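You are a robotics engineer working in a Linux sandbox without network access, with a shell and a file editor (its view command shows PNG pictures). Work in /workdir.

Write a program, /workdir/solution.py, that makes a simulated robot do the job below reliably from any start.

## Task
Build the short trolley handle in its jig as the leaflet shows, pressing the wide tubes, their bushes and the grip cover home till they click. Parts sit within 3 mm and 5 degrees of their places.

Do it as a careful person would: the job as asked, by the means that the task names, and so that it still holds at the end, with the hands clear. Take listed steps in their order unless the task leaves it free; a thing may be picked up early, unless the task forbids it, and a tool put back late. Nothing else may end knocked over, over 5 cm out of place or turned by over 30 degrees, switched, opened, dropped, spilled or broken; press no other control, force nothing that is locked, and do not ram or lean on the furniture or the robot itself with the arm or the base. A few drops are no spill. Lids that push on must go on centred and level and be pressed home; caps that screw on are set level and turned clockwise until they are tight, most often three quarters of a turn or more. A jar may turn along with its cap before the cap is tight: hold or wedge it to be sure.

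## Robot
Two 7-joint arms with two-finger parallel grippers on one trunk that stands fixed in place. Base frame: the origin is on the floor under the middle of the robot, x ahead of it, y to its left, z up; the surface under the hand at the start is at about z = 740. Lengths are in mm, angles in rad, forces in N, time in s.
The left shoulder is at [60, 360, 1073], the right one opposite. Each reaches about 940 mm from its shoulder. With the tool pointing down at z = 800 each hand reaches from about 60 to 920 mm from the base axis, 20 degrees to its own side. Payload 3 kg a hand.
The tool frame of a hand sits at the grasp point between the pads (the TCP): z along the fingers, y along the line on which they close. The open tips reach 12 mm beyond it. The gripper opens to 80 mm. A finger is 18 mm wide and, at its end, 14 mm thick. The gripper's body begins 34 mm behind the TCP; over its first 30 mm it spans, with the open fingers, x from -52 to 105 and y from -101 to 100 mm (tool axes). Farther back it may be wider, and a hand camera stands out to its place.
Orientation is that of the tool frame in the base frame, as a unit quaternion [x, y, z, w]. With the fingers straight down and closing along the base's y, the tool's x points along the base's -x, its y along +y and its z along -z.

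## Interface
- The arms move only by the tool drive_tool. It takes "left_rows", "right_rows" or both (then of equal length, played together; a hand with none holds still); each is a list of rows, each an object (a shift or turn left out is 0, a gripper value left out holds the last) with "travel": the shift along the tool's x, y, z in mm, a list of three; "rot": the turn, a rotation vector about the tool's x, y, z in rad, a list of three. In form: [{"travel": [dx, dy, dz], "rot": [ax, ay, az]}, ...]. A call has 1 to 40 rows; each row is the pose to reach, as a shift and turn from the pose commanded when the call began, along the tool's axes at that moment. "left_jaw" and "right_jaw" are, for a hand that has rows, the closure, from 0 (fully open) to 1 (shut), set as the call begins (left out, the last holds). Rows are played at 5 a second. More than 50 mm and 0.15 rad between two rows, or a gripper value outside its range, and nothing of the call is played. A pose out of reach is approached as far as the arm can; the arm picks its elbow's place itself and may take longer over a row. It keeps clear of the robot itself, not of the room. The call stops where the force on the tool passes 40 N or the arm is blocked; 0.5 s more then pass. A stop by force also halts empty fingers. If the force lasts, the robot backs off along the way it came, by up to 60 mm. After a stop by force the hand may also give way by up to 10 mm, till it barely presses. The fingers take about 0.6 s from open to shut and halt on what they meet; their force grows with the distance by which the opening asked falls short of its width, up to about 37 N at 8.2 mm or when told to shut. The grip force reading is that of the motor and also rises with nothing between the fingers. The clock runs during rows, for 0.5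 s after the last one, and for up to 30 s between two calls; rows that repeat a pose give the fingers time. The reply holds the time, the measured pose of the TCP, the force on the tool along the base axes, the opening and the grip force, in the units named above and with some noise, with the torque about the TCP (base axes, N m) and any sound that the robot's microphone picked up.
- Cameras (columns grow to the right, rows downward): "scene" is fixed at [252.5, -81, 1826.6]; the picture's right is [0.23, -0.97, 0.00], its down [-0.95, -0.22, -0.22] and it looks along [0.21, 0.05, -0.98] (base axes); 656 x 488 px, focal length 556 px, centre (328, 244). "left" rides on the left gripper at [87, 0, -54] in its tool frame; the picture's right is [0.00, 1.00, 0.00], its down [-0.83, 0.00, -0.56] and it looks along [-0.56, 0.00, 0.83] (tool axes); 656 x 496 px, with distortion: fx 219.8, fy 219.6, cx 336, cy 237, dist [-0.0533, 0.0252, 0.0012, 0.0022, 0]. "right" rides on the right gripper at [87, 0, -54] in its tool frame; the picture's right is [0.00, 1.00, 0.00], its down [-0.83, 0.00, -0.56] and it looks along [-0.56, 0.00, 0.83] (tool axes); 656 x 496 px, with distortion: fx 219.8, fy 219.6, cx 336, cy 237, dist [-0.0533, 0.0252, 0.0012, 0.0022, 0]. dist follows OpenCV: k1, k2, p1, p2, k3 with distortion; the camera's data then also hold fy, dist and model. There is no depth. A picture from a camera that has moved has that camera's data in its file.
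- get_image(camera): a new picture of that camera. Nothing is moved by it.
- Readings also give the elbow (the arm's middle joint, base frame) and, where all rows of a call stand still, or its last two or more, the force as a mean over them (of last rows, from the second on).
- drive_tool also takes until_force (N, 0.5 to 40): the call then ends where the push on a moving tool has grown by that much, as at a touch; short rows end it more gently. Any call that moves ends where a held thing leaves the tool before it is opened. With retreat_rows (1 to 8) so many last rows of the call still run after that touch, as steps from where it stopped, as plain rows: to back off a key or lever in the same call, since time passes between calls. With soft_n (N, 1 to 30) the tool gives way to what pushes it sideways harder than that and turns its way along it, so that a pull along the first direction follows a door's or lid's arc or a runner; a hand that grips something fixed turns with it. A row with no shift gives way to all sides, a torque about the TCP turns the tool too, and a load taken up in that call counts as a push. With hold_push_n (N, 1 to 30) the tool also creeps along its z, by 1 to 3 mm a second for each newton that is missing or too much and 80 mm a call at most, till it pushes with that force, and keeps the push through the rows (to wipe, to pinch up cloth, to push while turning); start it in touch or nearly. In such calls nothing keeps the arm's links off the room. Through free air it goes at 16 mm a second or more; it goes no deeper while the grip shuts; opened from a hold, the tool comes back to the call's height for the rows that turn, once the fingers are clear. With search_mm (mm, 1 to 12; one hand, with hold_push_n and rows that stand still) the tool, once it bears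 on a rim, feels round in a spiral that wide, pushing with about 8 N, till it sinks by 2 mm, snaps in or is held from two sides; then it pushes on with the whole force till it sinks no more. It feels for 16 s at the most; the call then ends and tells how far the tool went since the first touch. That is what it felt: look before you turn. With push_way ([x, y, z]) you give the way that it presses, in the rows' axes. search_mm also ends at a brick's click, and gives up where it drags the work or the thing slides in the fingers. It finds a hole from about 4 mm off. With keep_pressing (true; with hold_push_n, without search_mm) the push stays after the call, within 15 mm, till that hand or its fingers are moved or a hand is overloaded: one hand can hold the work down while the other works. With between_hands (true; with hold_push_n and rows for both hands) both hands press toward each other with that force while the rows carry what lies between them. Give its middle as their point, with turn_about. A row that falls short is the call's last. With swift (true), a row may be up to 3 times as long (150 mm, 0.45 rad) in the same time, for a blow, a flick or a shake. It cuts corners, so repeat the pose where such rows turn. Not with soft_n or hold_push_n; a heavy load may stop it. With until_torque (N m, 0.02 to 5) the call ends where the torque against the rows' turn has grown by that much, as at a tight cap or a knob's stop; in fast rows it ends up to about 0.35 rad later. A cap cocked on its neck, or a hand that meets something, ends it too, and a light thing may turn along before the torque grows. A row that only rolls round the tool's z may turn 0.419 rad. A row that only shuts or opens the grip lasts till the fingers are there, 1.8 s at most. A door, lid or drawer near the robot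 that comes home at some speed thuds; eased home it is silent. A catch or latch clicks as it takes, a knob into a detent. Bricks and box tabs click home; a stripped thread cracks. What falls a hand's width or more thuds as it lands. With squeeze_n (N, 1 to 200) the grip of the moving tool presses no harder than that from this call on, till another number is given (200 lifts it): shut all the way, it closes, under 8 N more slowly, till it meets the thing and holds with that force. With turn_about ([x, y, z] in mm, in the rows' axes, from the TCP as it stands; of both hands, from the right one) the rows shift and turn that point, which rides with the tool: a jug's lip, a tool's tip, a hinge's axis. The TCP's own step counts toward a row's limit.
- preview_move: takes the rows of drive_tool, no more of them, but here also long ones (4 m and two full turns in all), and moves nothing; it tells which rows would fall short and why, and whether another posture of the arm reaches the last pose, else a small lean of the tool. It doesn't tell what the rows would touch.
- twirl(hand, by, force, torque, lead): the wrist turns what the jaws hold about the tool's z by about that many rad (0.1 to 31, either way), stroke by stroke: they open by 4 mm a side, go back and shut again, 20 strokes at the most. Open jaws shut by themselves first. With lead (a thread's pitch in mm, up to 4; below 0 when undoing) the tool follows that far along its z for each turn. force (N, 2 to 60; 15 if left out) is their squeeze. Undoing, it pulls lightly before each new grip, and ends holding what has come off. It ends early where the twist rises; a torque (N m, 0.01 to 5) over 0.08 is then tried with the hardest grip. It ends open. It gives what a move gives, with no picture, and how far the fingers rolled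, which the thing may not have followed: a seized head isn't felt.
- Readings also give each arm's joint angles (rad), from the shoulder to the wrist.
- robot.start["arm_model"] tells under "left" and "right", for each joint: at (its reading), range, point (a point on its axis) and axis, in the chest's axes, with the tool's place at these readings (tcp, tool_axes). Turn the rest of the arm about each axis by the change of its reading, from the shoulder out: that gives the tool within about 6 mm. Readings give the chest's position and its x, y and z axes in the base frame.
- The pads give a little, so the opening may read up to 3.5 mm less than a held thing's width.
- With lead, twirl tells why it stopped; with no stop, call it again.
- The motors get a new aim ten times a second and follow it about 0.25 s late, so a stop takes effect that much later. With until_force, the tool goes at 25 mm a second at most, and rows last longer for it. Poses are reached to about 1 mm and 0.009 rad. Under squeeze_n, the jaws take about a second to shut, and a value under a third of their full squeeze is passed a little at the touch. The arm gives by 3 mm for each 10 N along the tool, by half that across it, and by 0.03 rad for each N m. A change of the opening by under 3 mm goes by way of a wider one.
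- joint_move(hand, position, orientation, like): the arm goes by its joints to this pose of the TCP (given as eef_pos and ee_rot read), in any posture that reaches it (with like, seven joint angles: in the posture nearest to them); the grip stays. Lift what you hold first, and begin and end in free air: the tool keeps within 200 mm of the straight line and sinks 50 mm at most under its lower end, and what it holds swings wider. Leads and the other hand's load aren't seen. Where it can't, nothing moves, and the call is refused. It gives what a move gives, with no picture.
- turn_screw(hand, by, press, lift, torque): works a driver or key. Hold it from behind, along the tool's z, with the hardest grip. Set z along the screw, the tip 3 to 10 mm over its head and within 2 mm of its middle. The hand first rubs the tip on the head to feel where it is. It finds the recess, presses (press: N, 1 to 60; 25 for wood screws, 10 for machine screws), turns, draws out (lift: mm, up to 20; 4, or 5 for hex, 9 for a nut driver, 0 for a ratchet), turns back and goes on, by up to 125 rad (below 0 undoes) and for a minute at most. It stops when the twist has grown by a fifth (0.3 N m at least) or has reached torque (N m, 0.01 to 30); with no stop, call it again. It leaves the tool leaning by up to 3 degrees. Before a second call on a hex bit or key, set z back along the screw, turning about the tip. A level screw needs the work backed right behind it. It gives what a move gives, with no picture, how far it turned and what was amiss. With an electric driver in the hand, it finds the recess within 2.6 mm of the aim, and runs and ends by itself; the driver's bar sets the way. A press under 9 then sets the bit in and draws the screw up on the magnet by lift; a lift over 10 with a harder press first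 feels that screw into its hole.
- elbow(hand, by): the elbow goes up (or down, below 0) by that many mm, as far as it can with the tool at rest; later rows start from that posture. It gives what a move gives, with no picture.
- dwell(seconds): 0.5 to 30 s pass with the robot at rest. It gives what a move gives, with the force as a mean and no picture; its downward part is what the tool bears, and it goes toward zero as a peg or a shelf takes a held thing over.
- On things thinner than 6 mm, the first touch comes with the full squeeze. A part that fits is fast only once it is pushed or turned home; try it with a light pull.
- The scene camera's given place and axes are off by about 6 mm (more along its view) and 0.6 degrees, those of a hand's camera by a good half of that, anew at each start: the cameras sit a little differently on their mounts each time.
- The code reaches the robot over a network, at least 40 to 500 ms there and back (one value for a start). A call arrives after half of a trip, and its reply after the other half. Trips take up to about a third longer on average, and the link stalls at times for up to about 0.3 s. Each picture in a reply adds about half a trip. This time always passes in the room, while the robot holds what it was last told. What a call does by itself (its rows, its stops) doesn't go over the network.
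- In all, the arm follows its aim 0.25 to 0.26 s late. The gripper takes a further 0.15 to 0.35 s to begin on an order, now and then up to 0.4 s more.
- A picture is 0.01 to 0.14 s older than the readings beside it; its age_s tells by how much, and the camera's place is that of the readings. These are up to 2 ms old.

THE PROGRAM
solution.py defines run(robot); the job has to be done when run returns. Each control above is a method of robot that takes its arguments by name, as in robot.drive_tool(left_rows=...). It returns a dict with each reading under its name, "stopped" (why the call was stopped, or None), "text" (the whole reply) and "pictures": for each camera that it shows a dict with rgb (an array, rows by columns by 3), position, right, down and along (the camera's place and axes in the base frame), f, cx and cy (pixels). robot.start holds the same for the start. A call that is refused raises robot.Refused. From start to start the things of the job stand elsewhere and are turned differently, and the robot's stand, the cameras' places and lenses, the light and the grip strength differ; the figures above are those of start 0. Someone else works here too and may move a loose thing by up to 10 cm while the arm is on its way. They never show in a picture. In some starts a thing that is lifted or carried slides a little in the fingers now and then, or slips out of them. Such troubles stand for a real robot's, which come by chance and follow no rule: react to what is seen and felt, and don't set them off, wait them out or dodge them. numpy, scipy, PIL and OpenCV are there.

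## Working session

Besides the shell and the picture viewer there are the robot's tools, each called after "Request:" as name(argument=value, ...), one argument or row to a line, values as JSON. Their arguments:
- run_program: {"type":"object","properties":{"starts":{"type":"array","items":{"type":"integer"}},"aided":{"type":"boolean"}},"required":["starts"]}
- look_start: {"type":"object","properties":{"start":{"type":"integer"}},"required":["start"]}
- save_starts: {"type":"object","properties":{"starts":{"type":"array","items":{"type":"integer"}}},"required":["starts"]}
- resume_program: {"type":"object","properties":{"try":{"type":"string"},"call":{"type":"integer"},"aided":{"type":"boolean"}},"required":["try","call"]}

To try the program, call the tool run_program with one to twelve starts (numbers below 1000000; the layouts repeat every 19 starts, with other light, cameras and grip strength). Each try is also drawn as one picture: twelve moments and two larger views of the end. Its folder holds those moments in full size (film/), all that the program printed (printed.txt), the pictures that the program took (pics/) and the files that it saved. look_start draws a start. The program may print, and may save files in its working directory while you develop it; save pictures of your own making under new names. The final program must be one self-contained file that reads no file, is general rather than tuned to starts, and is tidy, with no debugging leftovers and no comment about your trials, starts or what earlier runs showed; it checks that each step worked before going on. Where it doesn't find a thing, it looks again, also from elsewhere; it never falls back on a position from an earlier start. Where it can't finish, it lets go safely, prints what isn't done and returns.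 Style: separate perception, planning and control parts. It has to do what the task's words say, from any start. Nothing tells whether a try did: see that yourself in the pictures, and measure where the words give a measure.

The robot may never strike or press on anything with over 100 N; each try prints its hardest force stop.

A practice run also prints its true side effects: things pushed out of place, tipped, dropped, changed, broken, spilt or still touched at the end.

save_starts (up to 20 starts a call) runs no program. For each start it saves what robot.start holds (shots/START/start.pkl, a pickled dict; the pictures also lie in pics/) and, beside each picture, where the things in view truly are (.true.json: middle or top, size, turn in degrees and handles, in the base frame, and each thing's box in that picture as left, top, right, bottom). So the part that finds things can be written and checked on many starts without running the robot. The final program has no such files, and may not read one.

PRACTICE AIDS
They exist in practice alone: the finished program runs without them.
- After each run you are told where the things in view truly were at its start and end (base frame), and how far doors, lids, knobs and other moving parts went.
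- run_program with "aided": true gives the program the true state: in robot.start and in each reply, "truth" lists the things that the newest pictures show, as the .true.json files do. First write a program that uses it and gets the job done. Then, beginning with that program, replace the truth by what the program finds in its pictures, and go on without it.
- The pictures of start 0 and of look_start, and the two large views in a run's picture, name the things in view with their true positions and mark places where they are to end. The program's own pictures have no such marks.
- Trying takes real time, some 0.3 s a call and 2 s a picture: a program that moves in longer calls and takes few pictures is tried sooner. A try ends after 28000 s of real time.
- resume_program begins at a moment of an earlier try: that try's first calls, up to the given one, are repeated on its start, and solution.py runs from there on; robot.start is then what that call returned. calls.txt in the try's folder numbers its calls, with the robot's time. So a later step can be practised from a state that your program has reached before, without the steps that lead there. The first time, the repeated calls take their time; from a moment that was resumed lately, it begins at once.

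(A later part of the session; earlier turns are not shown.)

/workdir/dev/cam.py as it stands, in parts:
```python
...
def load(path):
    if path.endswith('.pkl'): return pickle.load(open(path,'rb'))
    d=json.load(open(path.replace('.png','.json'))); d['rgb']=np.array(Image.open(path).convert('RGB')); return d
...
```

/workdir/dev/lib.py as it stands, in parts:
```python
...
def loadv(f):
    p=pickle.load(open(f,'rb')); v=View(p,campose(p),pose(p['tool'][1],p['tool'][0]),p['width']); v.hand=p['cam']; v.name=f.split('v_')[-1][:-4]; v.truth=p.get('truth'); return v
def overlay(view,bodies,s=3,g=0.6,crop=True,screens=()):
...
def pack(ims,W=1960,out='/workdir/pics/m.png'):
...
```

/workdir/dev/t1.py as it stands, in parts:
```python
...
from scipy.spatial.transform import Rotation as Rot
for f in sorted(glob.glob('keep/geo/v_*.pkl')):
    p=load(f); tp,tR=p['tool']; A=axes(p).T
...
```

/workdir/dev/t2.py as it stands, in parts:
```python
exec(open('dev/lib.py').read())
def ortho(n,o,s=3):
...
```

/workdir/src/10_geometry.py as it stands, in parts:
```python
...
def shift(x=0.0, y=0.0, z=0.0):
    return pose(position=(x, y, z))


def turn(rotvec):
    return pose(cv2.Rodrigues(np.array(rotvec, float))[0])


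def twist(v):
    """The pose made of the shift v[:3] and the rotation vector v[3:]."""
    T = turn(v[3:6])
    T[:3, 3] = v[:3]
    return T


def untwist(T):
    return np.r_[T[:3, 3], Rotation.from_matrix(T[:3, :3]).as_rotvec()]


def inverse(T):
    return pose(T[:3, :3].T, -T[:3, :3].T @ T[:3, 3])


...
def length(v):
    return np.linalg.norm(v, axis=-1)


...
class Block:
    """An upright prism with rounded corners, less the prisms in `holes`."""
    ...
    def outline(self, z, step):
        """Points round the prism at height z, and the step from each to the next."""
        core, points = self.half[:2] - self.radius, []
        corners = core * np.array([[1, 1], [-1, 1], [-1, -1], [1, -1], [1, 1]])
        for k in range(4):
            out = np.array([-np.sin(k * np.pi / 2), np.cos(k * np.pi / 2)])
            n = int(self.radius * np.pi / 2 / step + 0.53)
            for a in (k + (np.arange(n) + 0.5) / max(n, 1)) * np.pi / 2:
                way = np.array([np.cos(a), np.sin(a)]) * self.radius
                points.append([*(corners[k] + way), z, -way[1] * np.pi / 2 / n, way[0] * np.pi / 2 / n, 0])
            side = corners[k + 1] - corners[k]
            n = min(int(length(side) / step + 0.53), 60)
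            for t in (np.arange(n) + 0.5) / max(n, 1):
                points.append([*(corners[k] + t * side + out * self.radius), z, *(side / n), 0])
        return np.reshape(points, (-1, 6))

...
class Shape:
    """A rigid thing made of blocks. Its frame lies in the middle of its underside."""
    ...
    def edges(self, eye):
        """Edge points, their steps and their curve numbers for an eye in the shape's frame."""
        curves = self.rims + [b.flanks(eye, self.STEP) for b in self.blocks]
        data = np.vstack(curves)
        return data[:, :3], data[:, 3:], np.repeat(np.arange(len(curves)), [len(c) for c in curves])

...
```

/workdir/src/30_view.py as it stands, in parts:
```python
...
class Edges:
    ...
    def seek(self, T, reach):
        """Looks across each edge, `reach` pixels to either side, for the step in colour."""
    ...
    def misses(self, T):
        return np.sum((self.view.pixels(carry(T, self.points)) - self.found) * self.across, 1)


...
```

View /workdir/pics/m.png

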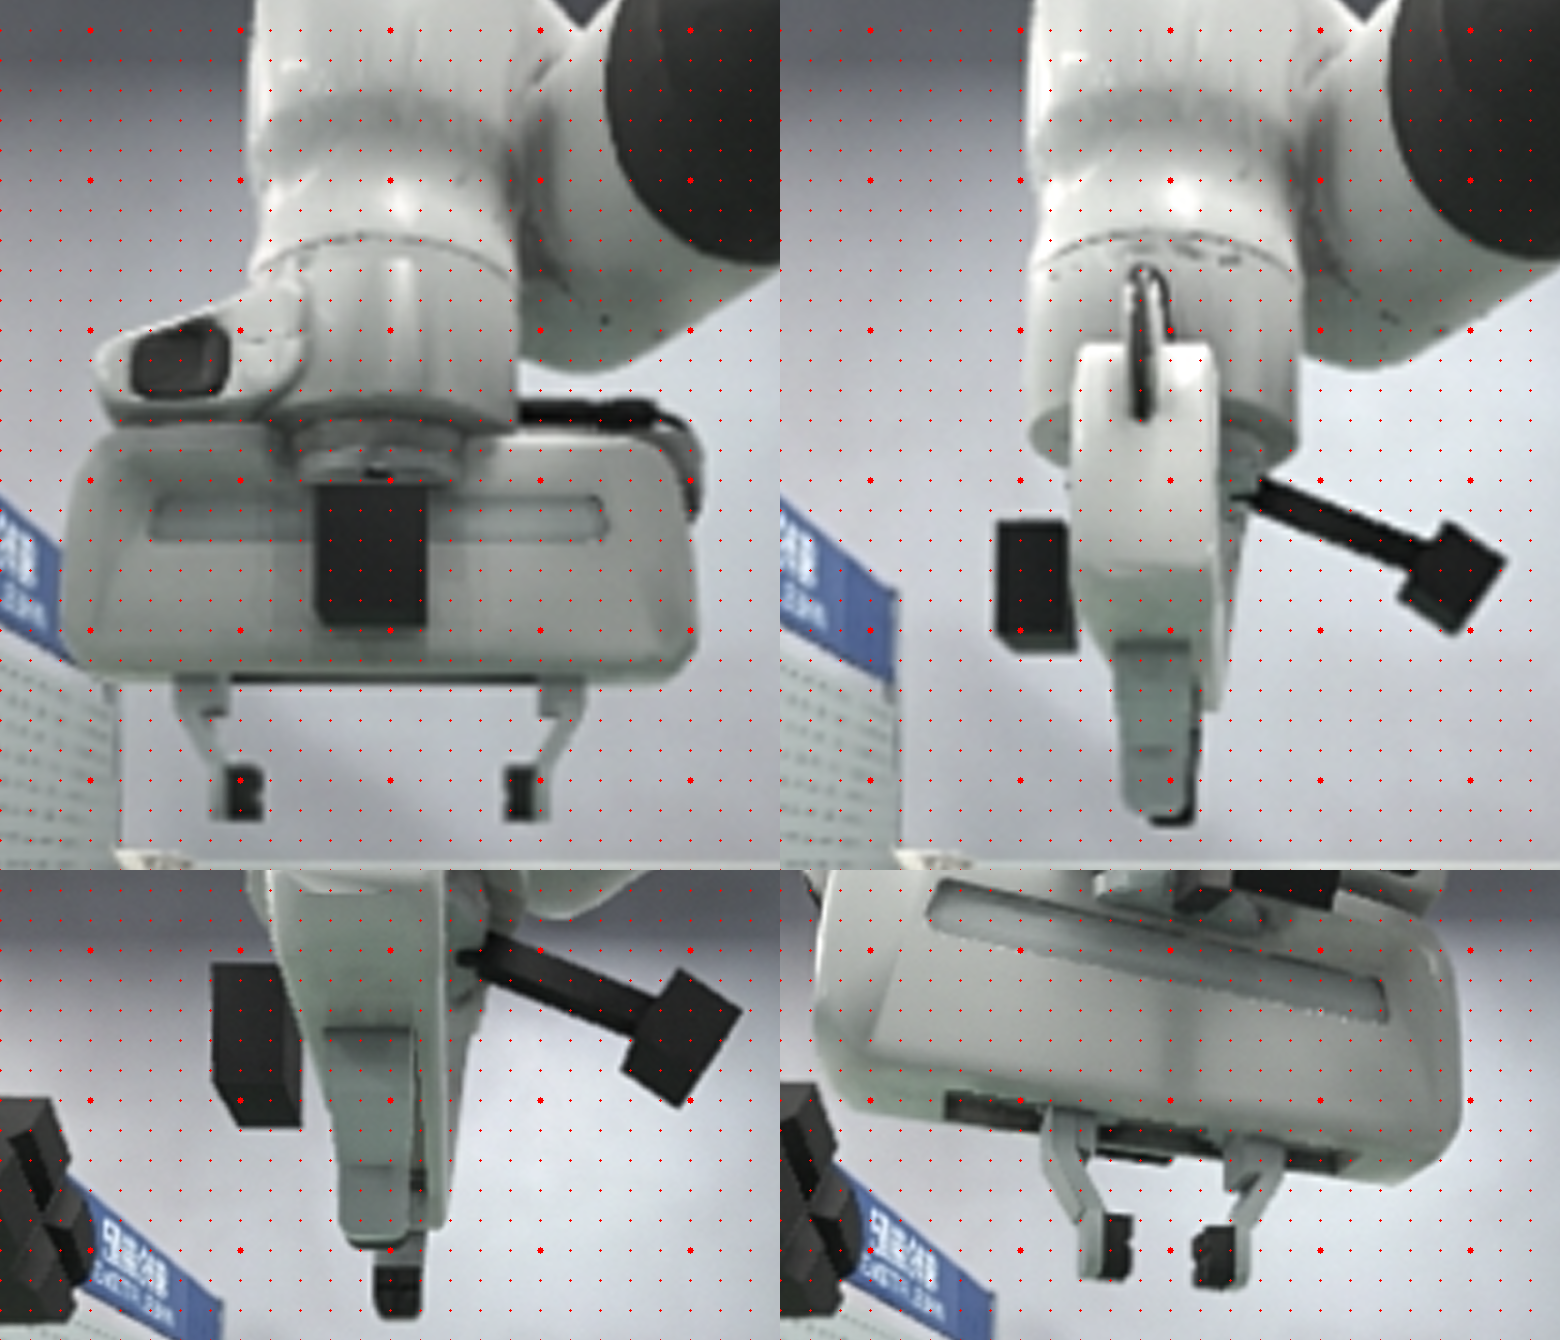

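```bash
cd /workdir; cat > dev/dims.py <<'E'
exec(open('dev/lib.py').read())
B=Block
def jig(d):
    return Shape('jig',0,[B((d['L'],d['W']),(0,d['h']),3),
      B((d['fl'],d['fw']),(d['h'],d['fh']),3,holes=[B((d['il'],d['iw']),(d['h'],d['fh']),0.5)])]+
      [B((d['wd'],)*2,(d['h'],d['h']+1),d['wd']/2,(sx*d['bx'],sy*d['by']),rims=(0,)) for sx in(1,-1) for sy in (1,-1)]+
      [B((9,9),(d['h'],d['h']+5),4.5,(sx*d['bx'],sy*d['by']),rims=()) for sx in(1,-1) for sy in (1,-1)])
def foot(d):
    return Shape('foot',0,[B((d['L'],d['W']),(0,d['h']),3)]+[B((d['sl'],d['sw']),(d['h'],d['H']),3,(s*d['c'],0),holes=[B((d['cl'],d['cw']),(d['ch'],d['H']),1.5,(s*d['c'],0),rims=(1,)),B((d['il'],d['iw']),(d['fl'],d['ch']),0,(s*d['c'],0))]) for s in (1,-1)])
def bezel(d):
    return Shape('bezel',0,[B((d['L'],d['W']),(0,d['H']),6,holes=[b for s in (1,-1) for b in [B((d['cl'],d['cw']),(d['ch'],d['H']),0,(s*d['c'],0),rims=(1,)),B((d['il'],d['iw']),(d['lo'],d['ch']),0,(s*d['c'],0)),B((d['cl']+4,d['cw']+4),(0,d['lo']),0,(s*d['c'],0),rims=())]])])
def cover(d):
    return Shape('cover',0,[B((d['L'],d['W']),(0,d['H']),6,holes=[B((d['il'],d['iw']),(d['lo'],d['H'])),B((170,28),(0,d['lo']),rims=())])])
def shell(d):
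    return Shape('shell',0,[B((d['L'],d['W']),(d['z0'],d['z1']),6,holes=[B((d['il'],d['iw']),(d['fl'],d['z1']))]+[B((d['hs'],)*2,(d['z0'],d['fl']),0,(s*d['c'],0),rims=(1,)) for s in (1,-1)])]+
      [B((d['sl'],d['sw']),(0,d['z0']),3,(s*d['c'],0)) for s in (1,-1)]+
      [B((d['pd'],)*2,(d['fl'],d['ph']),d['pd']/2,(s*d['px'],0)) for s in (1,-1)]+
      [B((d['gl'],d['gw']),(d['fl'],d['gh']),0,(s*d['gx'],t*d['gy'])) for s in (1,-1) for t in (1,-1)]+
      [B((d['el'],d['ew']),(d['fl'],d['gh']),0,(s*d['ex'],0)) for s in (1,-1)])
def bush(d):
    return Shape('bush',0,[B((d['L'],d['W']),(0,d['h']),3,holes=[B((29,21),(0,d['h']),rims=())]),B((d['ul'],d['uw']),(d['h'],d['H']),3,holes=[B((d['cl'],d['cw']),(d['ch'],d['H']),1.5,rims=(1,)),B((d['il'],d['iw']),(d['lo'],d['ch']))])])
def bar(d):
    return Shape('bar',0,[B((d['L'],d['W']),(0,d['h']),1),B((d['ul'],d['uw']),(d['h'],d['H']),3)])
def tube(d):
    return Shape('tube',0,[B((d['L'],d['W']),(0,d['H']),2.5,holes=[B((d['il'],d['iw']),(0,d['H']),1,rims=(1,))])])
def ntube(d):
    return Shape('tube',0,[B((d['L'],d['W']),(25,d['H']),2.5,rims=(1,),holes=[B((d['il'],d['iw']),(0,d['H']),1,rims=(1,))])])
def rod(d):
    return Shape('rod',0,[B((d['L'],d['L']),(25,d['H']),d['L']/2,rims=(1,))])
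def stand(d):
    bl=[B((d['L'],d['W']),(0,d['h']),3)]
    for t in (30,-30):
        bl+=[B((d['wl'],d['ww']),(d['h'],d['wh']),3,(d['wx'],t),holes=[B((d['wil'],d['wiw']),(d['h'],d['wh']),0,(d['wx'],t))]),
             B((d['nl'],d['nw']),(d['h'],d['nh']),3,(d['nx'],t)),B((22,14),(d['nh'],128),2.5,(d['nx'],t),rims=()),
             B((d['rd'],)*2,(d['h'],d['rh']),d['rd']/2,(d['rx'],t)),B((6,6),(d['rh'],113),3,(d['rx'],t),rims=())]
    return Shape('stand',0,bl)
def sstand(d):
    return Shape('ss',0,[B((d['L'],d['W']),(0,d['h']),3)]+[B((d['pd'],)*2,(d['h'],d['H']),d['pd']/2,(s*d['px'],0)) for s in (1,-1)])
O={'jig':(jig,dict(L=240,W=84,h=8,fl=197,fw=47,fh=14,il=191,iw=41,wd=12,bx=112,by=34),(529,4,740,90.5)),
'foot':(foot,dict(L=190,W=40,h=14,sl=36,sw=28,H=34,c=70,cl=32,cw=24,ch=32.5,il=29,iw=21,fl=14),(414,187,740,-88)),
'bezel':(bezel,dict(L=192,W=40,H=12,c=70,cl=34,cw=26,ch=10.5,il=31,iw=23,lo=2),(569,405,740,-23)),
'cover':(cover,dict(L=176,W=34,H=19,il=38,iw=16,lo=16),(664,204,740,63)),
'shell':(shell,dict(L=176,W=34,z0=12,z1=30,il=171,iw=29,fl=16,hs=9,c=70,sl=30,sw=22,pd=6,ph=26,px=30,gl=4,gw=6,gh=44,gx=51,gy=11,el=5,ew=13,ex=82),(567,246,740,89)),
'bush':(bush,dict(L=36,W=28,h=10,ul=30,uw=22,H=22,cl=26,cw=18,ch=20.5,il=23,iw=15,lo=8),(682,30,740,-127)),
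'bar':(bar,dict(L=156,W=14,h=5,ul=36,uw=14,H=20),(420,-384,740,-86)),
'tube':(tube,dict(L=28,W=20,H=80,il=25,iw=17),(424,2,740,-10)),
'ntube':(ntube,dict(L=22,W=14,H=120,il=19,iw=11),(627,-227,748,-96)),
'rod':(rod,dict(L=6,H=105),(621,-287,748,-96)),
'stand':(stand,dict(L=184,W=116,h=8,wl=36,ww=28,wh=22,wx=-64,wil=30,wiw=22,nl=30,nw=22,nh=26,nx=4,rd=14,rh=30,rx=64),(657,-226,740,-96)),
'sstand':(sstand,dict(L=80,W=36,h=6,pd=6,H=16,px=20),(495,-352,740,-90))}
class DE(Edges):
    def __init__(s,view,shape,T,screens):
        super().__init__(view,shape,T,screens); s.eye=inverse(T)[:3,3]
        P=shape.edges(s.eye)[0]; s.n=len(P)
        s.idx=cKDTree(P).query(s.points)[1] if len(s.points) else []
def P0(k): x,y,z,a=O[k][2]; return shift(x,y,z)@turn(Z*a*DEG)
def solve(keys,views,mount,poses,dims,free_mount,reaches=(8,5,3,2,2,1.5),dimsig=2.0,use='camera',free6=False,extra=()):
    names=[(k,n) for k in keys for n in ['_x','_y','_a']+(['_z','_r','_p'] if free6 else [])+list(dims[k])]
    sig=np.array([{'_x':5,'_y':5,'_a':.05,'_z':5,'_r':.05,'_p':.05}.get(n,dimsig) for k,n in names]+([3,3,3,.01,.01,.01]*2 if free_mount else []))
    tot=np.zeros(len(sig))
    def cam(v,m): return (v.camera if use=='camera' else v.tool@v.nom)@m[v.hand]
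    def dp(n,e): return twist(np.eye(6)[['_x','_y','_z','_r','_p','_a'].index(n)]*e)
    for reach in reaches:
        sh={k:O[k][0](dims[k]) for k in dims}; rows=[];ms=[];ws=[];info=[]
        nud={(k,n):O[k][0]({**dims[k],n:dims[k][n]+1e-4}) for k,n in names if n[0]!='_'}
        for v in views:
            C=inverse(cam(v,mount))
            for k in keys:
                T=C@poses[k]
                if length(T[:3,3])>300 or (k=='sstand' and v.name[0]!='R'): continue
                fing=Shape('f',0,[Block((24,30),(-40,13),0,(0,s*(v.opening/2+13))) for s in (1,-1)])
                e=DE(v,sh[k],T,[(sh[j],C@poses[j]) for j in dims if j!=k and not(k in('ntube','rod','stand') and j in('ntube','rod','stand'))]+[(fing,C@v.tool)]+[(s,C@t) for s,t in extra])
                if len(e.points)<10: continue
                e.seek(T,reach); m=e.misses(T); J=np.zeros((len(m),len(sig))); p0=e.points
                for i,(kk,n) in enumerate(names):
                    if kk!=k: continue
                    if n[0]=='_': J[:,i]=(e.misses(T@dp(n,1e-5))-m)/1e-5
                    else:
                        P=nud[k,n].edges(e.eye)[0]
                        if len(P)==e.n: e.points=P[e.idx]; J[:,i]=np.clip((e.misses(T)-m)/1e-4,-20,20); e.points=p0
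                if free_mount:
                    o=len(names)+6*(v.hand=='right')
                    for i in range(6): J[:,o+i]=(e.misses(inverse(twist(np.eye(6)[i]*1e-5))@T)-m)/1e-5
                rows.append(J);ms.append(m);ws.append(e.weight);info.append((v.name,k))
        J=np.vstack(rows);m=np.concatenate(ms);W=np.concatenate(ws);st=np.zeros(len(sig))
        for _ in range(5):
            w=W/(1+((m+J@st)/(.35*reach))**2)**2
            N=J.T@(J*w[:,None])+np.diag(sig**-2); st=-np.linalg.solve(N,J.T@(w*m)+tot/sig**2)
        tot+=st
        for (k,n),s in zip(names,st):
            if n[0]=='_': poses[k]=poses[k]@dp(n,s)
            else: dims[k][n]+=s
        if free_mount:
            for i,h in enumerate(['left','right']): mount[h]=mount[h]@twist(st[len(names)+6*i:][:6])
        r=m+J@st
    print('median',np.median(np.abs(r[W>.3])).round(3),len(r))
    for k in keys: print(k,poses[k][:3,3],round(np.arctan2(poses[k][1,0],poses[k][0,0])/DEG,2),' '.join(f'{n}={x:.2f}' for n,x in dims[k].items()))
    if free_mount:
        for h in mount: u=untwist(mount[h]); print(h,u[:3],u[3:]/DEG)
if __name__=='__main__':
    views=[loadv(f) for f in sorted(glob.glob('keep/geo/v_*.pkl'))]
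    for h in ('left','right'):
        M=[inverse(v.tool)@v.camera for v in views if v.hand==h]
        N=M[0]@twist(np.mean([untwist(inverse(M[0])@m) for m in M],0))
        for v in views:
            if v.hand==h: v.nom=N
    for use in ['tool','camera']:
        mount={h:np.eye(4) for h in('left','right')}; poses={k:P0(k) for k in O}; dims={k:dict(O[k][1]) for k in O}
        solve(['jig','foot','cover','tube'],views,mount,poses,dims,True,reaches=(14,10,8,5,3,2,2,1.5),use=use)
        for h in mount: 
            v=[v for v in views if v.hand==h][0]; print(h,(v.nom@mount[h])[:3])
    solve(list(O),views,mount,poses,dims,False,reaches=(6,4,3,2,2,1.5))
    pickle.dump((mount,poses,dims),open('keep/fit1.pkl','wb'))
E
time python3 dev/dims.py
```

```text
median 0.285 46786
jig [534.96  -0.09 740.  ] 90.0 L=249.72 W=83.73 h=9.03 fl=198.35 fw=45.32 fh=8.74 il=193.26 iw=45.21 wd=11.32 bx=115.93 by=32.81
foot [414.37 187.43 740.  ] -87.48 L=189.75 W=39.67 h=15.06 sl=36.25 sw=28.61 H=33.46 c=69.91 cl=32.22 cw=30.52 ch=32.25 il=28.97 iw=22.39 fl=18.78
cover [664.22 203.96 740.  ] 63.25 L=175.65 W=33.62 H=18.29 il=37.83 iw=15.08 lo=18.75
tube [423.56   1.48 740.  ] -9.6 L=27.56 W=19.67 H=79.97 il=24.24 iw=19.63
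left [0.97 2.14 2.6 ] [-0.18  0.22 -0.24]
right [ 0.62  2.99 11.06] [0.13 0.02 0.09]
left [[  0.01  -0.82  -0.57  83.04]
 [  1.     0.01   0.     0.49]
 [  0.    -0.57   0.83 -51.55]]
right [[ -0.    -0.83  -0.56  77.74]
 [  1.    -0.     0.     0.49]
 [ -0.    -0.56   0.83 -45.33]]
median 0.309 46747
jig [535.42  -1.05 740.  ] 90.08 L=248.56 W=83.81 h=8.94 fl=197.23 fw=45.24 fh=9.17 il=197.03 iw=45.18 wd=11.19 bx=115.05 by=33.09
foot [414.77 186.1  740.  ] -87.47 L=189.64 W=39.37 h=15.11 sl=36.28 sw=28.23 H=34.02 c=69.98 cl=31.83 cw=29.98 ch=32.18 il=29.09 iw=37.33 fl=15.30
cover [664.55 202.5  740.  ] 63.28 L=175.43 W=34.07 H=18.15 il=37.54 iw=15.63 lo=18.69
tube [424.41   0.91 740.  ] -9.71 L=27.36 W=19.38 H=80.37 il=24.03 iw=18.47
left [0.18 2.25 3.  ] [-0.23  0.25 -0.23]
right [ 0.76  3.15 11.2 ] [ 0.17 -0.06 -0.07]
left [[  0.01  -0.82  -0.57  82.73]
 [  1.     0.01   0.    -0.31]
 [ -0.    -0.57   0.82 -51.28]]
right [[  0.    -0.83  -0.56  77.53]
 [  1.     0.    -0.     0.63]
 [  0.    -0.56   0.83 -45.3 ]]
median 0.342 90931
jig [535.43  -1.05 740.  ] 90.08 L=248.58 W=83.82 h=8.94 fl=197.24 fw=45.22 fh=9.16 il=197.20 iw=45.22 wd=10.95 bx=115.59 by=33.09
foot [414.76 186.06 740.  ] -87.48 L=189.59 W=39.37 h=15.06 sl=36.22 sw=28.27 H=35.26 c=69.98 cl=32.46 cw=29.48 ch=32.53 il=28.94 iw=39.48 fl=15.11
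bezel [569.19 403.27 740.  ] -22.26 L=191.84 W=39.48 H=11.20 c=70.00 cl=34.08 cw=26.00 ch=10.50 il=31.00 iw=23.00 lo=2.00
cover [664.55 202.5  740.  ] 63.29 L=175.43 W=34.08 H=18.15 il=37.53 iw=15.63 lo=18.71
shell [567.15 245.05 740.  ] 88.73 L=175.62 W=34.00 z0=12.03 z1=29.37 il=170.07 iw=28.02 fl=15.65 hs=9.00 c=70.30 sl=30.14 sw=22.38 pd=6.99 ph=25.35 px=29.87 gl=3.89 gw=6.02 gh=43.53 gx=51.95 gy=10.63 el=5.96 ew=11.80 ex=81.60
bush [681.97  28.78 740.  ] -127.25 L=35.90 W=28.17 h=9.47 ul=29.86 uw=21.72 H=21.37 cl=25.93 cw=18.02 ch=19.96 il=22.74 iw=14.64 lo=7.92
bar [ 420.77 -384.62  740.  ] -86.18 L=155.58 W=13.62 h=5.50 ul=35.55 uw=13.23 H=18.26
tube [424.42   0.91 740.  ] -9.75 L=27.35 W=19.41 H=80.39 il=24.01 iw=18.53
ntube [ 627.94 -226.61  748.  ] -95.65 L=22.15 W=14.11 H=119.73 il=18.48 iw=10.47
rod [ 621.99 -286.33  748.  ] -96.01 L=5.74 H=104.19
stand [ 658.12 -226.28  740.  ] -95.67 L=183.03 W=115.44 h=7.15 wl=36.52 ww=27.79 wh=21.48 wx=-62.55 wil=29.94 wiw=22.36 nl=29.80 nw=22.61 nh=26.00 nx=3.39 rd=15.59 rh=30.02 rx=63.41
sstand [ 495.56 -352.13  740.  ] -89.94 L=80.39 W=35.79 h=4.21 pd=6.58 H=16.17 px=21.93
real	0m46.173s
user	0m50.326s
sys	0m1.500s
```

```bash
cd /workdir; cat > dev/t3.py <<'E'
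__name__='x'; exec(open('dev/dims.py').read())
views=[loadv(f) for f in sorted(glob.glob('keep/geo/v_*.pkl'))]
for h in ('left','right'):
    M=[inverse(v.tool)@v.camera for v in views if v.hand==h]
    N=M[0]@twist(np.mean([untwist(inverse(M[0])@m) for m in M],0))
    for v in views:
        if v.hand==h: v.nom=N
mount,poses,dims=pickle.load(open('keep/fit1.pkl','rb'))
dims['jig'].update(L=250,h=10,fl=198,fw=48,fh=15,il=192,iw=42,bx=116,by=33)
dims['foot']=dict(O['foot'][1],h=16,fl=16)
solve(['jig','foot','cover','tube','stand','bush','shell'],views,mount,poses,dims,True,reaches=(4,3,2,2,1.5),use='tool',dimsig=.5)
solve(list(O),views,mount,poses,dims,False,reaches=(3,2,2,1.5),use='tool',dimsig=.5)
pickle.dump((mount,poses,dims),open('keep/fit2.pkl','wb'))
pickle.dump({v.hand:v.nom@mount[v.hand] for v in views},open('keep/mount3.pkl','wb'))
V={v.name:v for v in views}
def ov(n,k,s=3):
    v=V[n]; C=inverse(v.tool@v.nom@mount[v.hand]); return overlay(v,[(O[k][0](dims[k]),C@poses[k])],s)
pack([ov('shell5','jig'),ov('foot0','foot',2.5),ov('Ls3','shell',3),ov('bezel0','bezel',2.5),ov('Lb2','bush',6),ov('Rb1','bar',3),ov('bush0','bush',4),ov('Ls1','shell',3.5)])
E
python3 dev/t3.py
```

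```text
median 0.31 76510
jig [534.98   0.   740.  ] 90.01 L=249.62 W=83.68 h=9.29 fl=197.94 fw=49.26 fh=14.19 il=191.37 iw=41.04 wd=11.04 bx=116.03 by=32.83
foot [414.38 187.47 740.  ] -87.49 L=189.70 W=39.68 h=15.10 sl=36.26 sw=28.58 H=34.13 c=69.90 cl=32.00 cw=23.93 ch=32.49 il=29.00 iw=21.04 fl=16.00
cover [664.23 203.98 740.  ] 63.24 L=175.63 W=33.64 H=18.31 il=37.70 iw=15.25 lo=18.82
tube [423.52   1.48 740.  ] -9.73 L=27.59 W=19.64 H=79.96 il=24.25 iw=19.08
stand [ 657.32 -225.91  740.  ] -95.83 L=183.56 W=115.67 h=6.80 wl=36.46 ww=27.97 wh=21.48 wx=-61.95 wil=29.93 wiw=22.38 nl=29.91 nw=22.66 nh=26.01 nx=4.05 rd=15.73 rh=30.01 rx=64.02
bush [681.71  30.1  740.  ] -127.19 L=35.99 W=27.98 h=9.67 ul=29.80 uw=21.93 H=21.68 cl=26.08 cw=17.77 ch=20.23 il=22.74 iw=14.57 lo=7.88
shell [566.72 246.33 740.  ] 88.8 L=175.81 W=33.78 z0=12.11 z1=29.57 il=170.11 iw=27.97 fl=15.81 hs=9.00 c=70.35 sl=30.24 sw=22.40 pd=7.00 ph=25.39 px=30.14 gl=3.79 gw=6.20 gh=43.61 gx=52.13 gy=10.63 el=6.09 ew=11.55 ex=81.73
left [1.06 2.07 2.6 ] [-0.21  0.2  -0.25]
right [ 0.43  2.95 10.89] [0.09 0.07 0.1 ]
median 0.305 85100
jig [534.98   0.02 740.  ] 90.01 L=249.62 W=83.68 h=9.28 fl=197.76 fw=49.30 fh=14.22 il=191.30 iw=40.90 wd=11.12 bx=116.03 by=32.81
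foot [414.38 187.47 740.  ] -87.49 L=189.70 W=39.67 h=15.08 sl=36.24 sw=28.66 H=34.21 c=69.90 cl=32.00 cw=23.85 ch=32.48 il=28.99 iw=21.07 fl=16.00
bezel [568.78 405.14 740.  ] -22.55 L=191.68 W=39.75 H=11.40 c=70.00 cl=34.07 cw=26.00 ch=10.50 il=31.00 iw=23.00 lo=2.00
cover [664.21 203.99 740.  ] 63.24 L=175.65 W=33.62 H=18.34 il=37.76 iw=15.11 lo=18.86
shell [566.72 246.33 740.  ] 88.8 L=175.82 W=33.78 z0=12.11 z1=29.58 il=170.11 iw=27.97 fl=15.82 hs=9.00 c=70.35 sl=30.28 sw=22.39 pd=7.00 ph=25.42 px=30.16 gl=3.75 gw=6.27 gh=43.66 gx=52.15 gy=10.62 el=6.13 ew=11.53 ex=81.73
bush [681.67  30.12 740.  ] -127.19 L=36.03 W=27.90 h=9.70 ul=29.79 uw=21.94 H=21.72 cl=26.07 cw=17.66 ch=20.28 il=22.72 iw=14.49 lo=7.92
bar [ 419.87 -384.47  740.  ] -86.3 L=155.57 W=13.88 h=5.62 ul=35.61 uw=13.37 H=18.40
tube [423.51   1.49 740.  ] -9.72 L=27.61 W=19.65 H=79.94 il=24.27 iw=19.43
ntube [ 627.21 -226.81  748.  ] -96.14 L=22.05 W=13.91 H=119.68 il=18.51 iw=10.34
rod [ 621.   -286.48  748.  ] -96.01 L=5.73 H=104.02
stand [ 657.32 -225.89  740.  ] -95.83 L=183.58 W=115.68 h=6.81 wl=36.36 ww=28.15 wh=21.48 wx=-61.77 wil=29.92 wiw=22.40 nl=30.00 nw=22.67 nh=26.02 nx=4.07 rd=15.75 rh=30.01 rx=64.05
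sstand [ 494.83 -352.18  740.  ] -89.91 L=79.82 W=35.70 h=5.15 pd=6.63 H=16.17 px=22.03
```

View /workdir/pics/m.png

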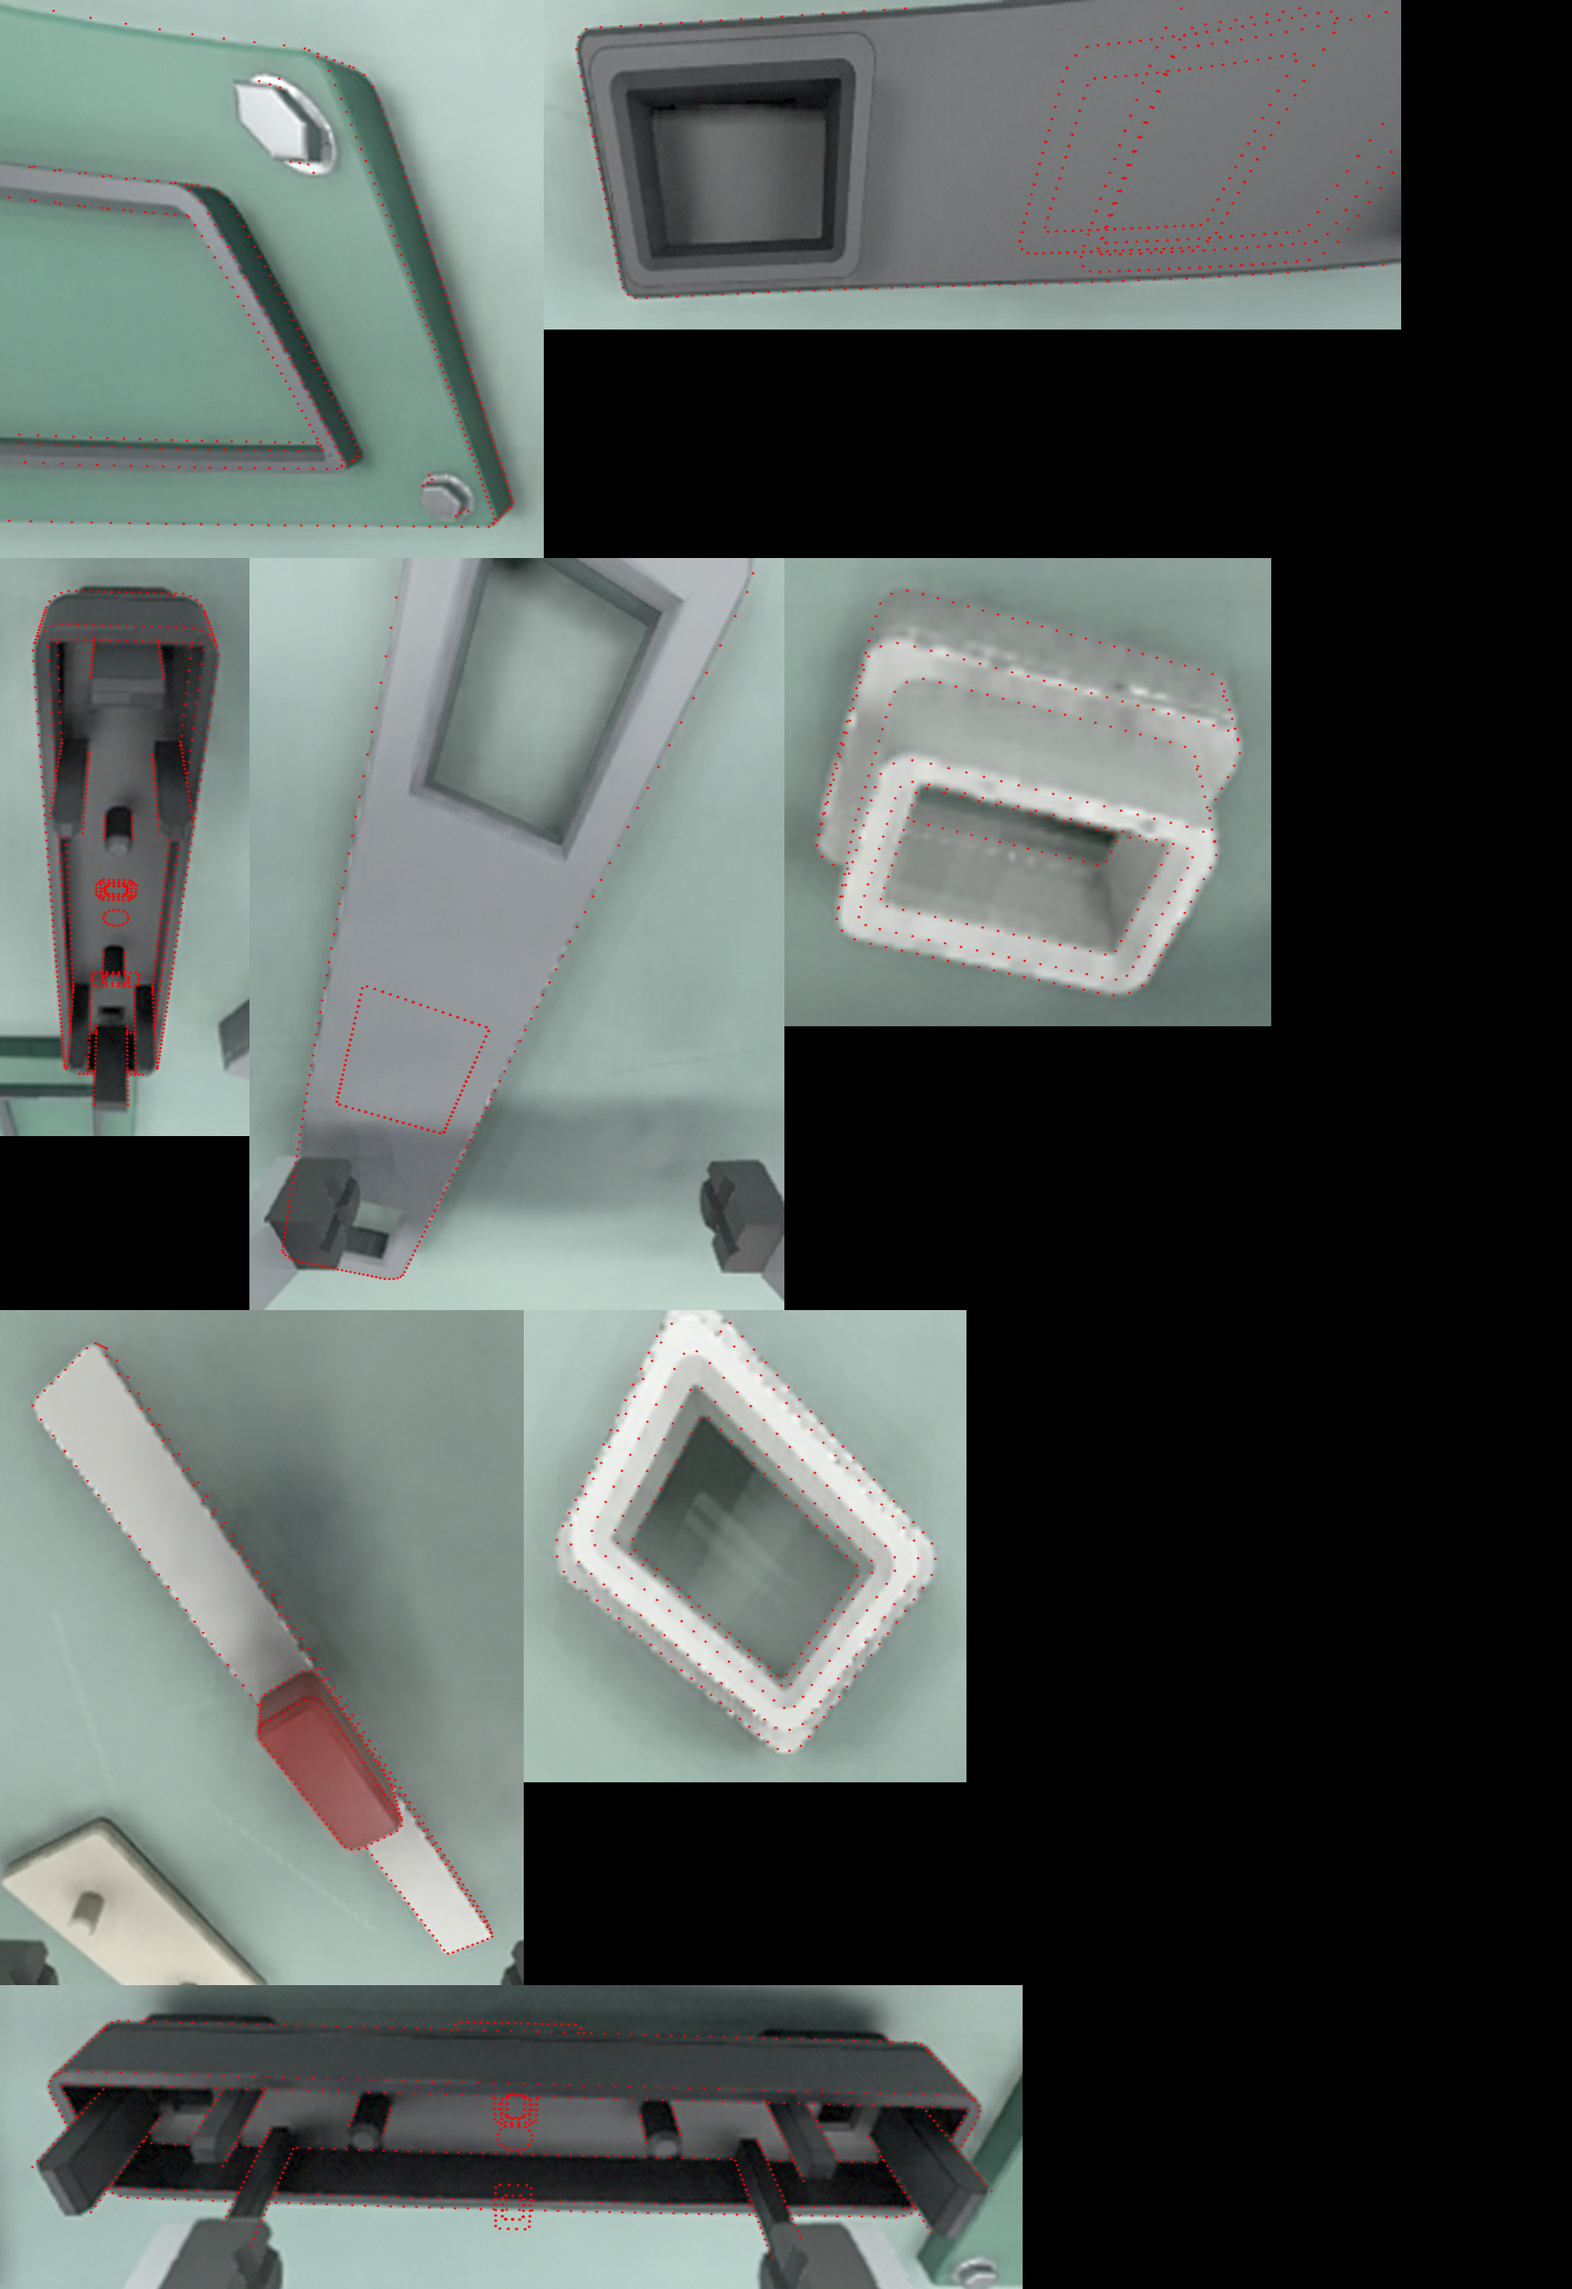

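```bash
cd /workdir; sed -i 's/        return np.reshape(points, (-1, 6))/        return np.reshape(points, (-1, 6)) + [*self.centre[:2], 0, 0, 0, 0]/' src/10_geometry.py
sed -i "s/^dims\['foot'\]=.*/dims['foot']=dict(O['foot'][1],h=16,fl=16); dims['cover'].update(lo=16,H=18.6); dims['tube']['iw']=16.5; dims['bezel']=dict(O['bezel'][1])/" dev/t3.py
sed -i "s/^pack.*/pack([ov('foot0','foot',2.5),ov('Ls3','shell',3),ov('bezel0','bezel',2.5),ov('shell3','shell',2.5),ov('Rt1','stand',3.5),ov('Ls1','shell',3.5)])/" dev/t3.py; python3 dev/t3.py
```

```text
median 0.316 70892
jig [534.97  -0.02 740.  ] 90.01 L=249.55 W=83.66 h=9.36 fl=198.16 fw=49.31 fh=14.23 il=191.33 iw=41.00 wd=10.57 bx=116.00 by=32.95
foot [414.33 187.43 740.  ] -87.46 L=189.62 W=39.66 h=15.21 sl=36.13 sw=28.17 H=33.62 c=70.05 cl=31.73 cw=23.77 ch=31.95 il=28.64 iw=20.61 fl=15.84
cover [664.49 203.83 740.  ] 63.25 L=175.53 W=34.17 H=18.18 il=37.79 iw=15.94 lo=16.35
tube [423.54   1.51 740.  ] -9.56 L=27.53 W=19.64 H=80.05 il=24.18 iw=16.20
stand [ 657.3 -225.9  740. ] -95.8 L=183.51 W=115.60 h=6.88 wl=36.11 ww=28.11 wh=21.62 wx=-61.97 wil=29.98 wiw=22.05 nl=29.87 nw=22.41 nh=25.62 nx=4.05 rd=15.64 rh=29.53 rx=64.02
bush [681.71  30.07 740.  ] -127.19 L=35.99 W=27.98 h=9.68 ul=29.81 uw=21.93 H=21.70 cl=26.08 cw=17.80 ch=20.24 il=22.76 iw=14.60 lo=7.87
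shell [566.71 246.36 740.  ] 88.81 L=175.86 W=33.79 z0=12.15 z1=29.58 il=170.14 iw=27.97 fl=15.84 hs=10.02 c=70.02 sl=30.37 sw=22.70 pd=6.86 ph=26.61 px=30.05 gl=3.72 gw=6.30 gh=43.72 gx=52.13 gy=10.61 el=6.12 ew=11.62 ex=81.77
left [1.03 2.07 2.55] [-0.22  0.21 -0.25]
right [ 0.41  2.94 10.9 ] [0.08 0.08 0.09]
median 0.318 79998
jig [534.98  -0.01 740.  ] 90.0 L=249.56 W=83.67 h=9.34 fl=197.89 fw=49.35 fh=14.25 il=191.26 iw=40.88 wd=10.54 bx=115.99 by=32.91
foot [414.33 187.43 740.  ] -87.46 L=189.61 W=39.66 h=15.20 sl=36.17 sw=28.12 H=33.61 c=70.07 cl=31.69 cw=23.77 ch=31.95 il=28.58 iw=20.59 fl=15.84
bezel [568.76 404.74 740.  ] -22.44 L=191.75 W=39.05 H=11.94 c=69.98 cl=34.15 cw=26.02 ch=10.28 il=31.00 iw=23.20 lo=1.30
cover [664.49 203.85 740.  ] 63.24 L=175.58 W=34.19 H=18.32 il=37.79 iw=15.42 lo=15.73
shell [566.71 246.36 740.  ] 88.81 L=175.87 W=33.79 z0=12.15 z1=29.58 il=170.15 iw=27.97 fl=15.84 hs=10.09 c=69.96 sl=30.52 sw=22.72 pd=6.87 ph=26.74 px=30.04 gl=3.71 gw=6.31 gh=43.73 gx=52.13 gy=10.61 el=6.15 ew=11.60 ex=81.77
bush [681.66  30.09 740.  ] -127.19 L=36.03 W=27.90 h=9.73 ul=29.79 uw=21.94 H=21.74 cl=26.07 cw=17.68 ch=20.29 il=22.74 iw=14.50 lo=7.91
bar [ 419.87 -384.47  740.  ] -86.29 L=155.56 W=13.88 h=5.61 ul=35.60 uw=13.37 H=18.39
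tube [423.54   1.51 740.  ] -9.55 L=27.53 W=19.64 H=80.05 il=24.19 iw=16.19
ntube [ 627.21 -226.81  748.  ] -96.08 L=22.04 W=13.92 H=119.67 il=18.52 iw=10.35
rod [ 621.02 -286.48  748.  ] -96.01 L=5.73 H=104.03
stand [ 657.3  -225.88  740.  ] -95.8 L=183.53 W=115.62 h=6.88 wl=36.04 ww=28.15 wh=21.62 wx=-61.93 wil=29.99 wiw=21.95 nl=29.87 nw=22.35 nh=25.47 nx=4.07 rd=15.63 rh=29.43 rx=64.05
sstand [ 494.85 -352.11  740.  ] -89.88 L=79.89 W=35.71 h=5.15 pd=6.14 H=16.16 px=21.94
```

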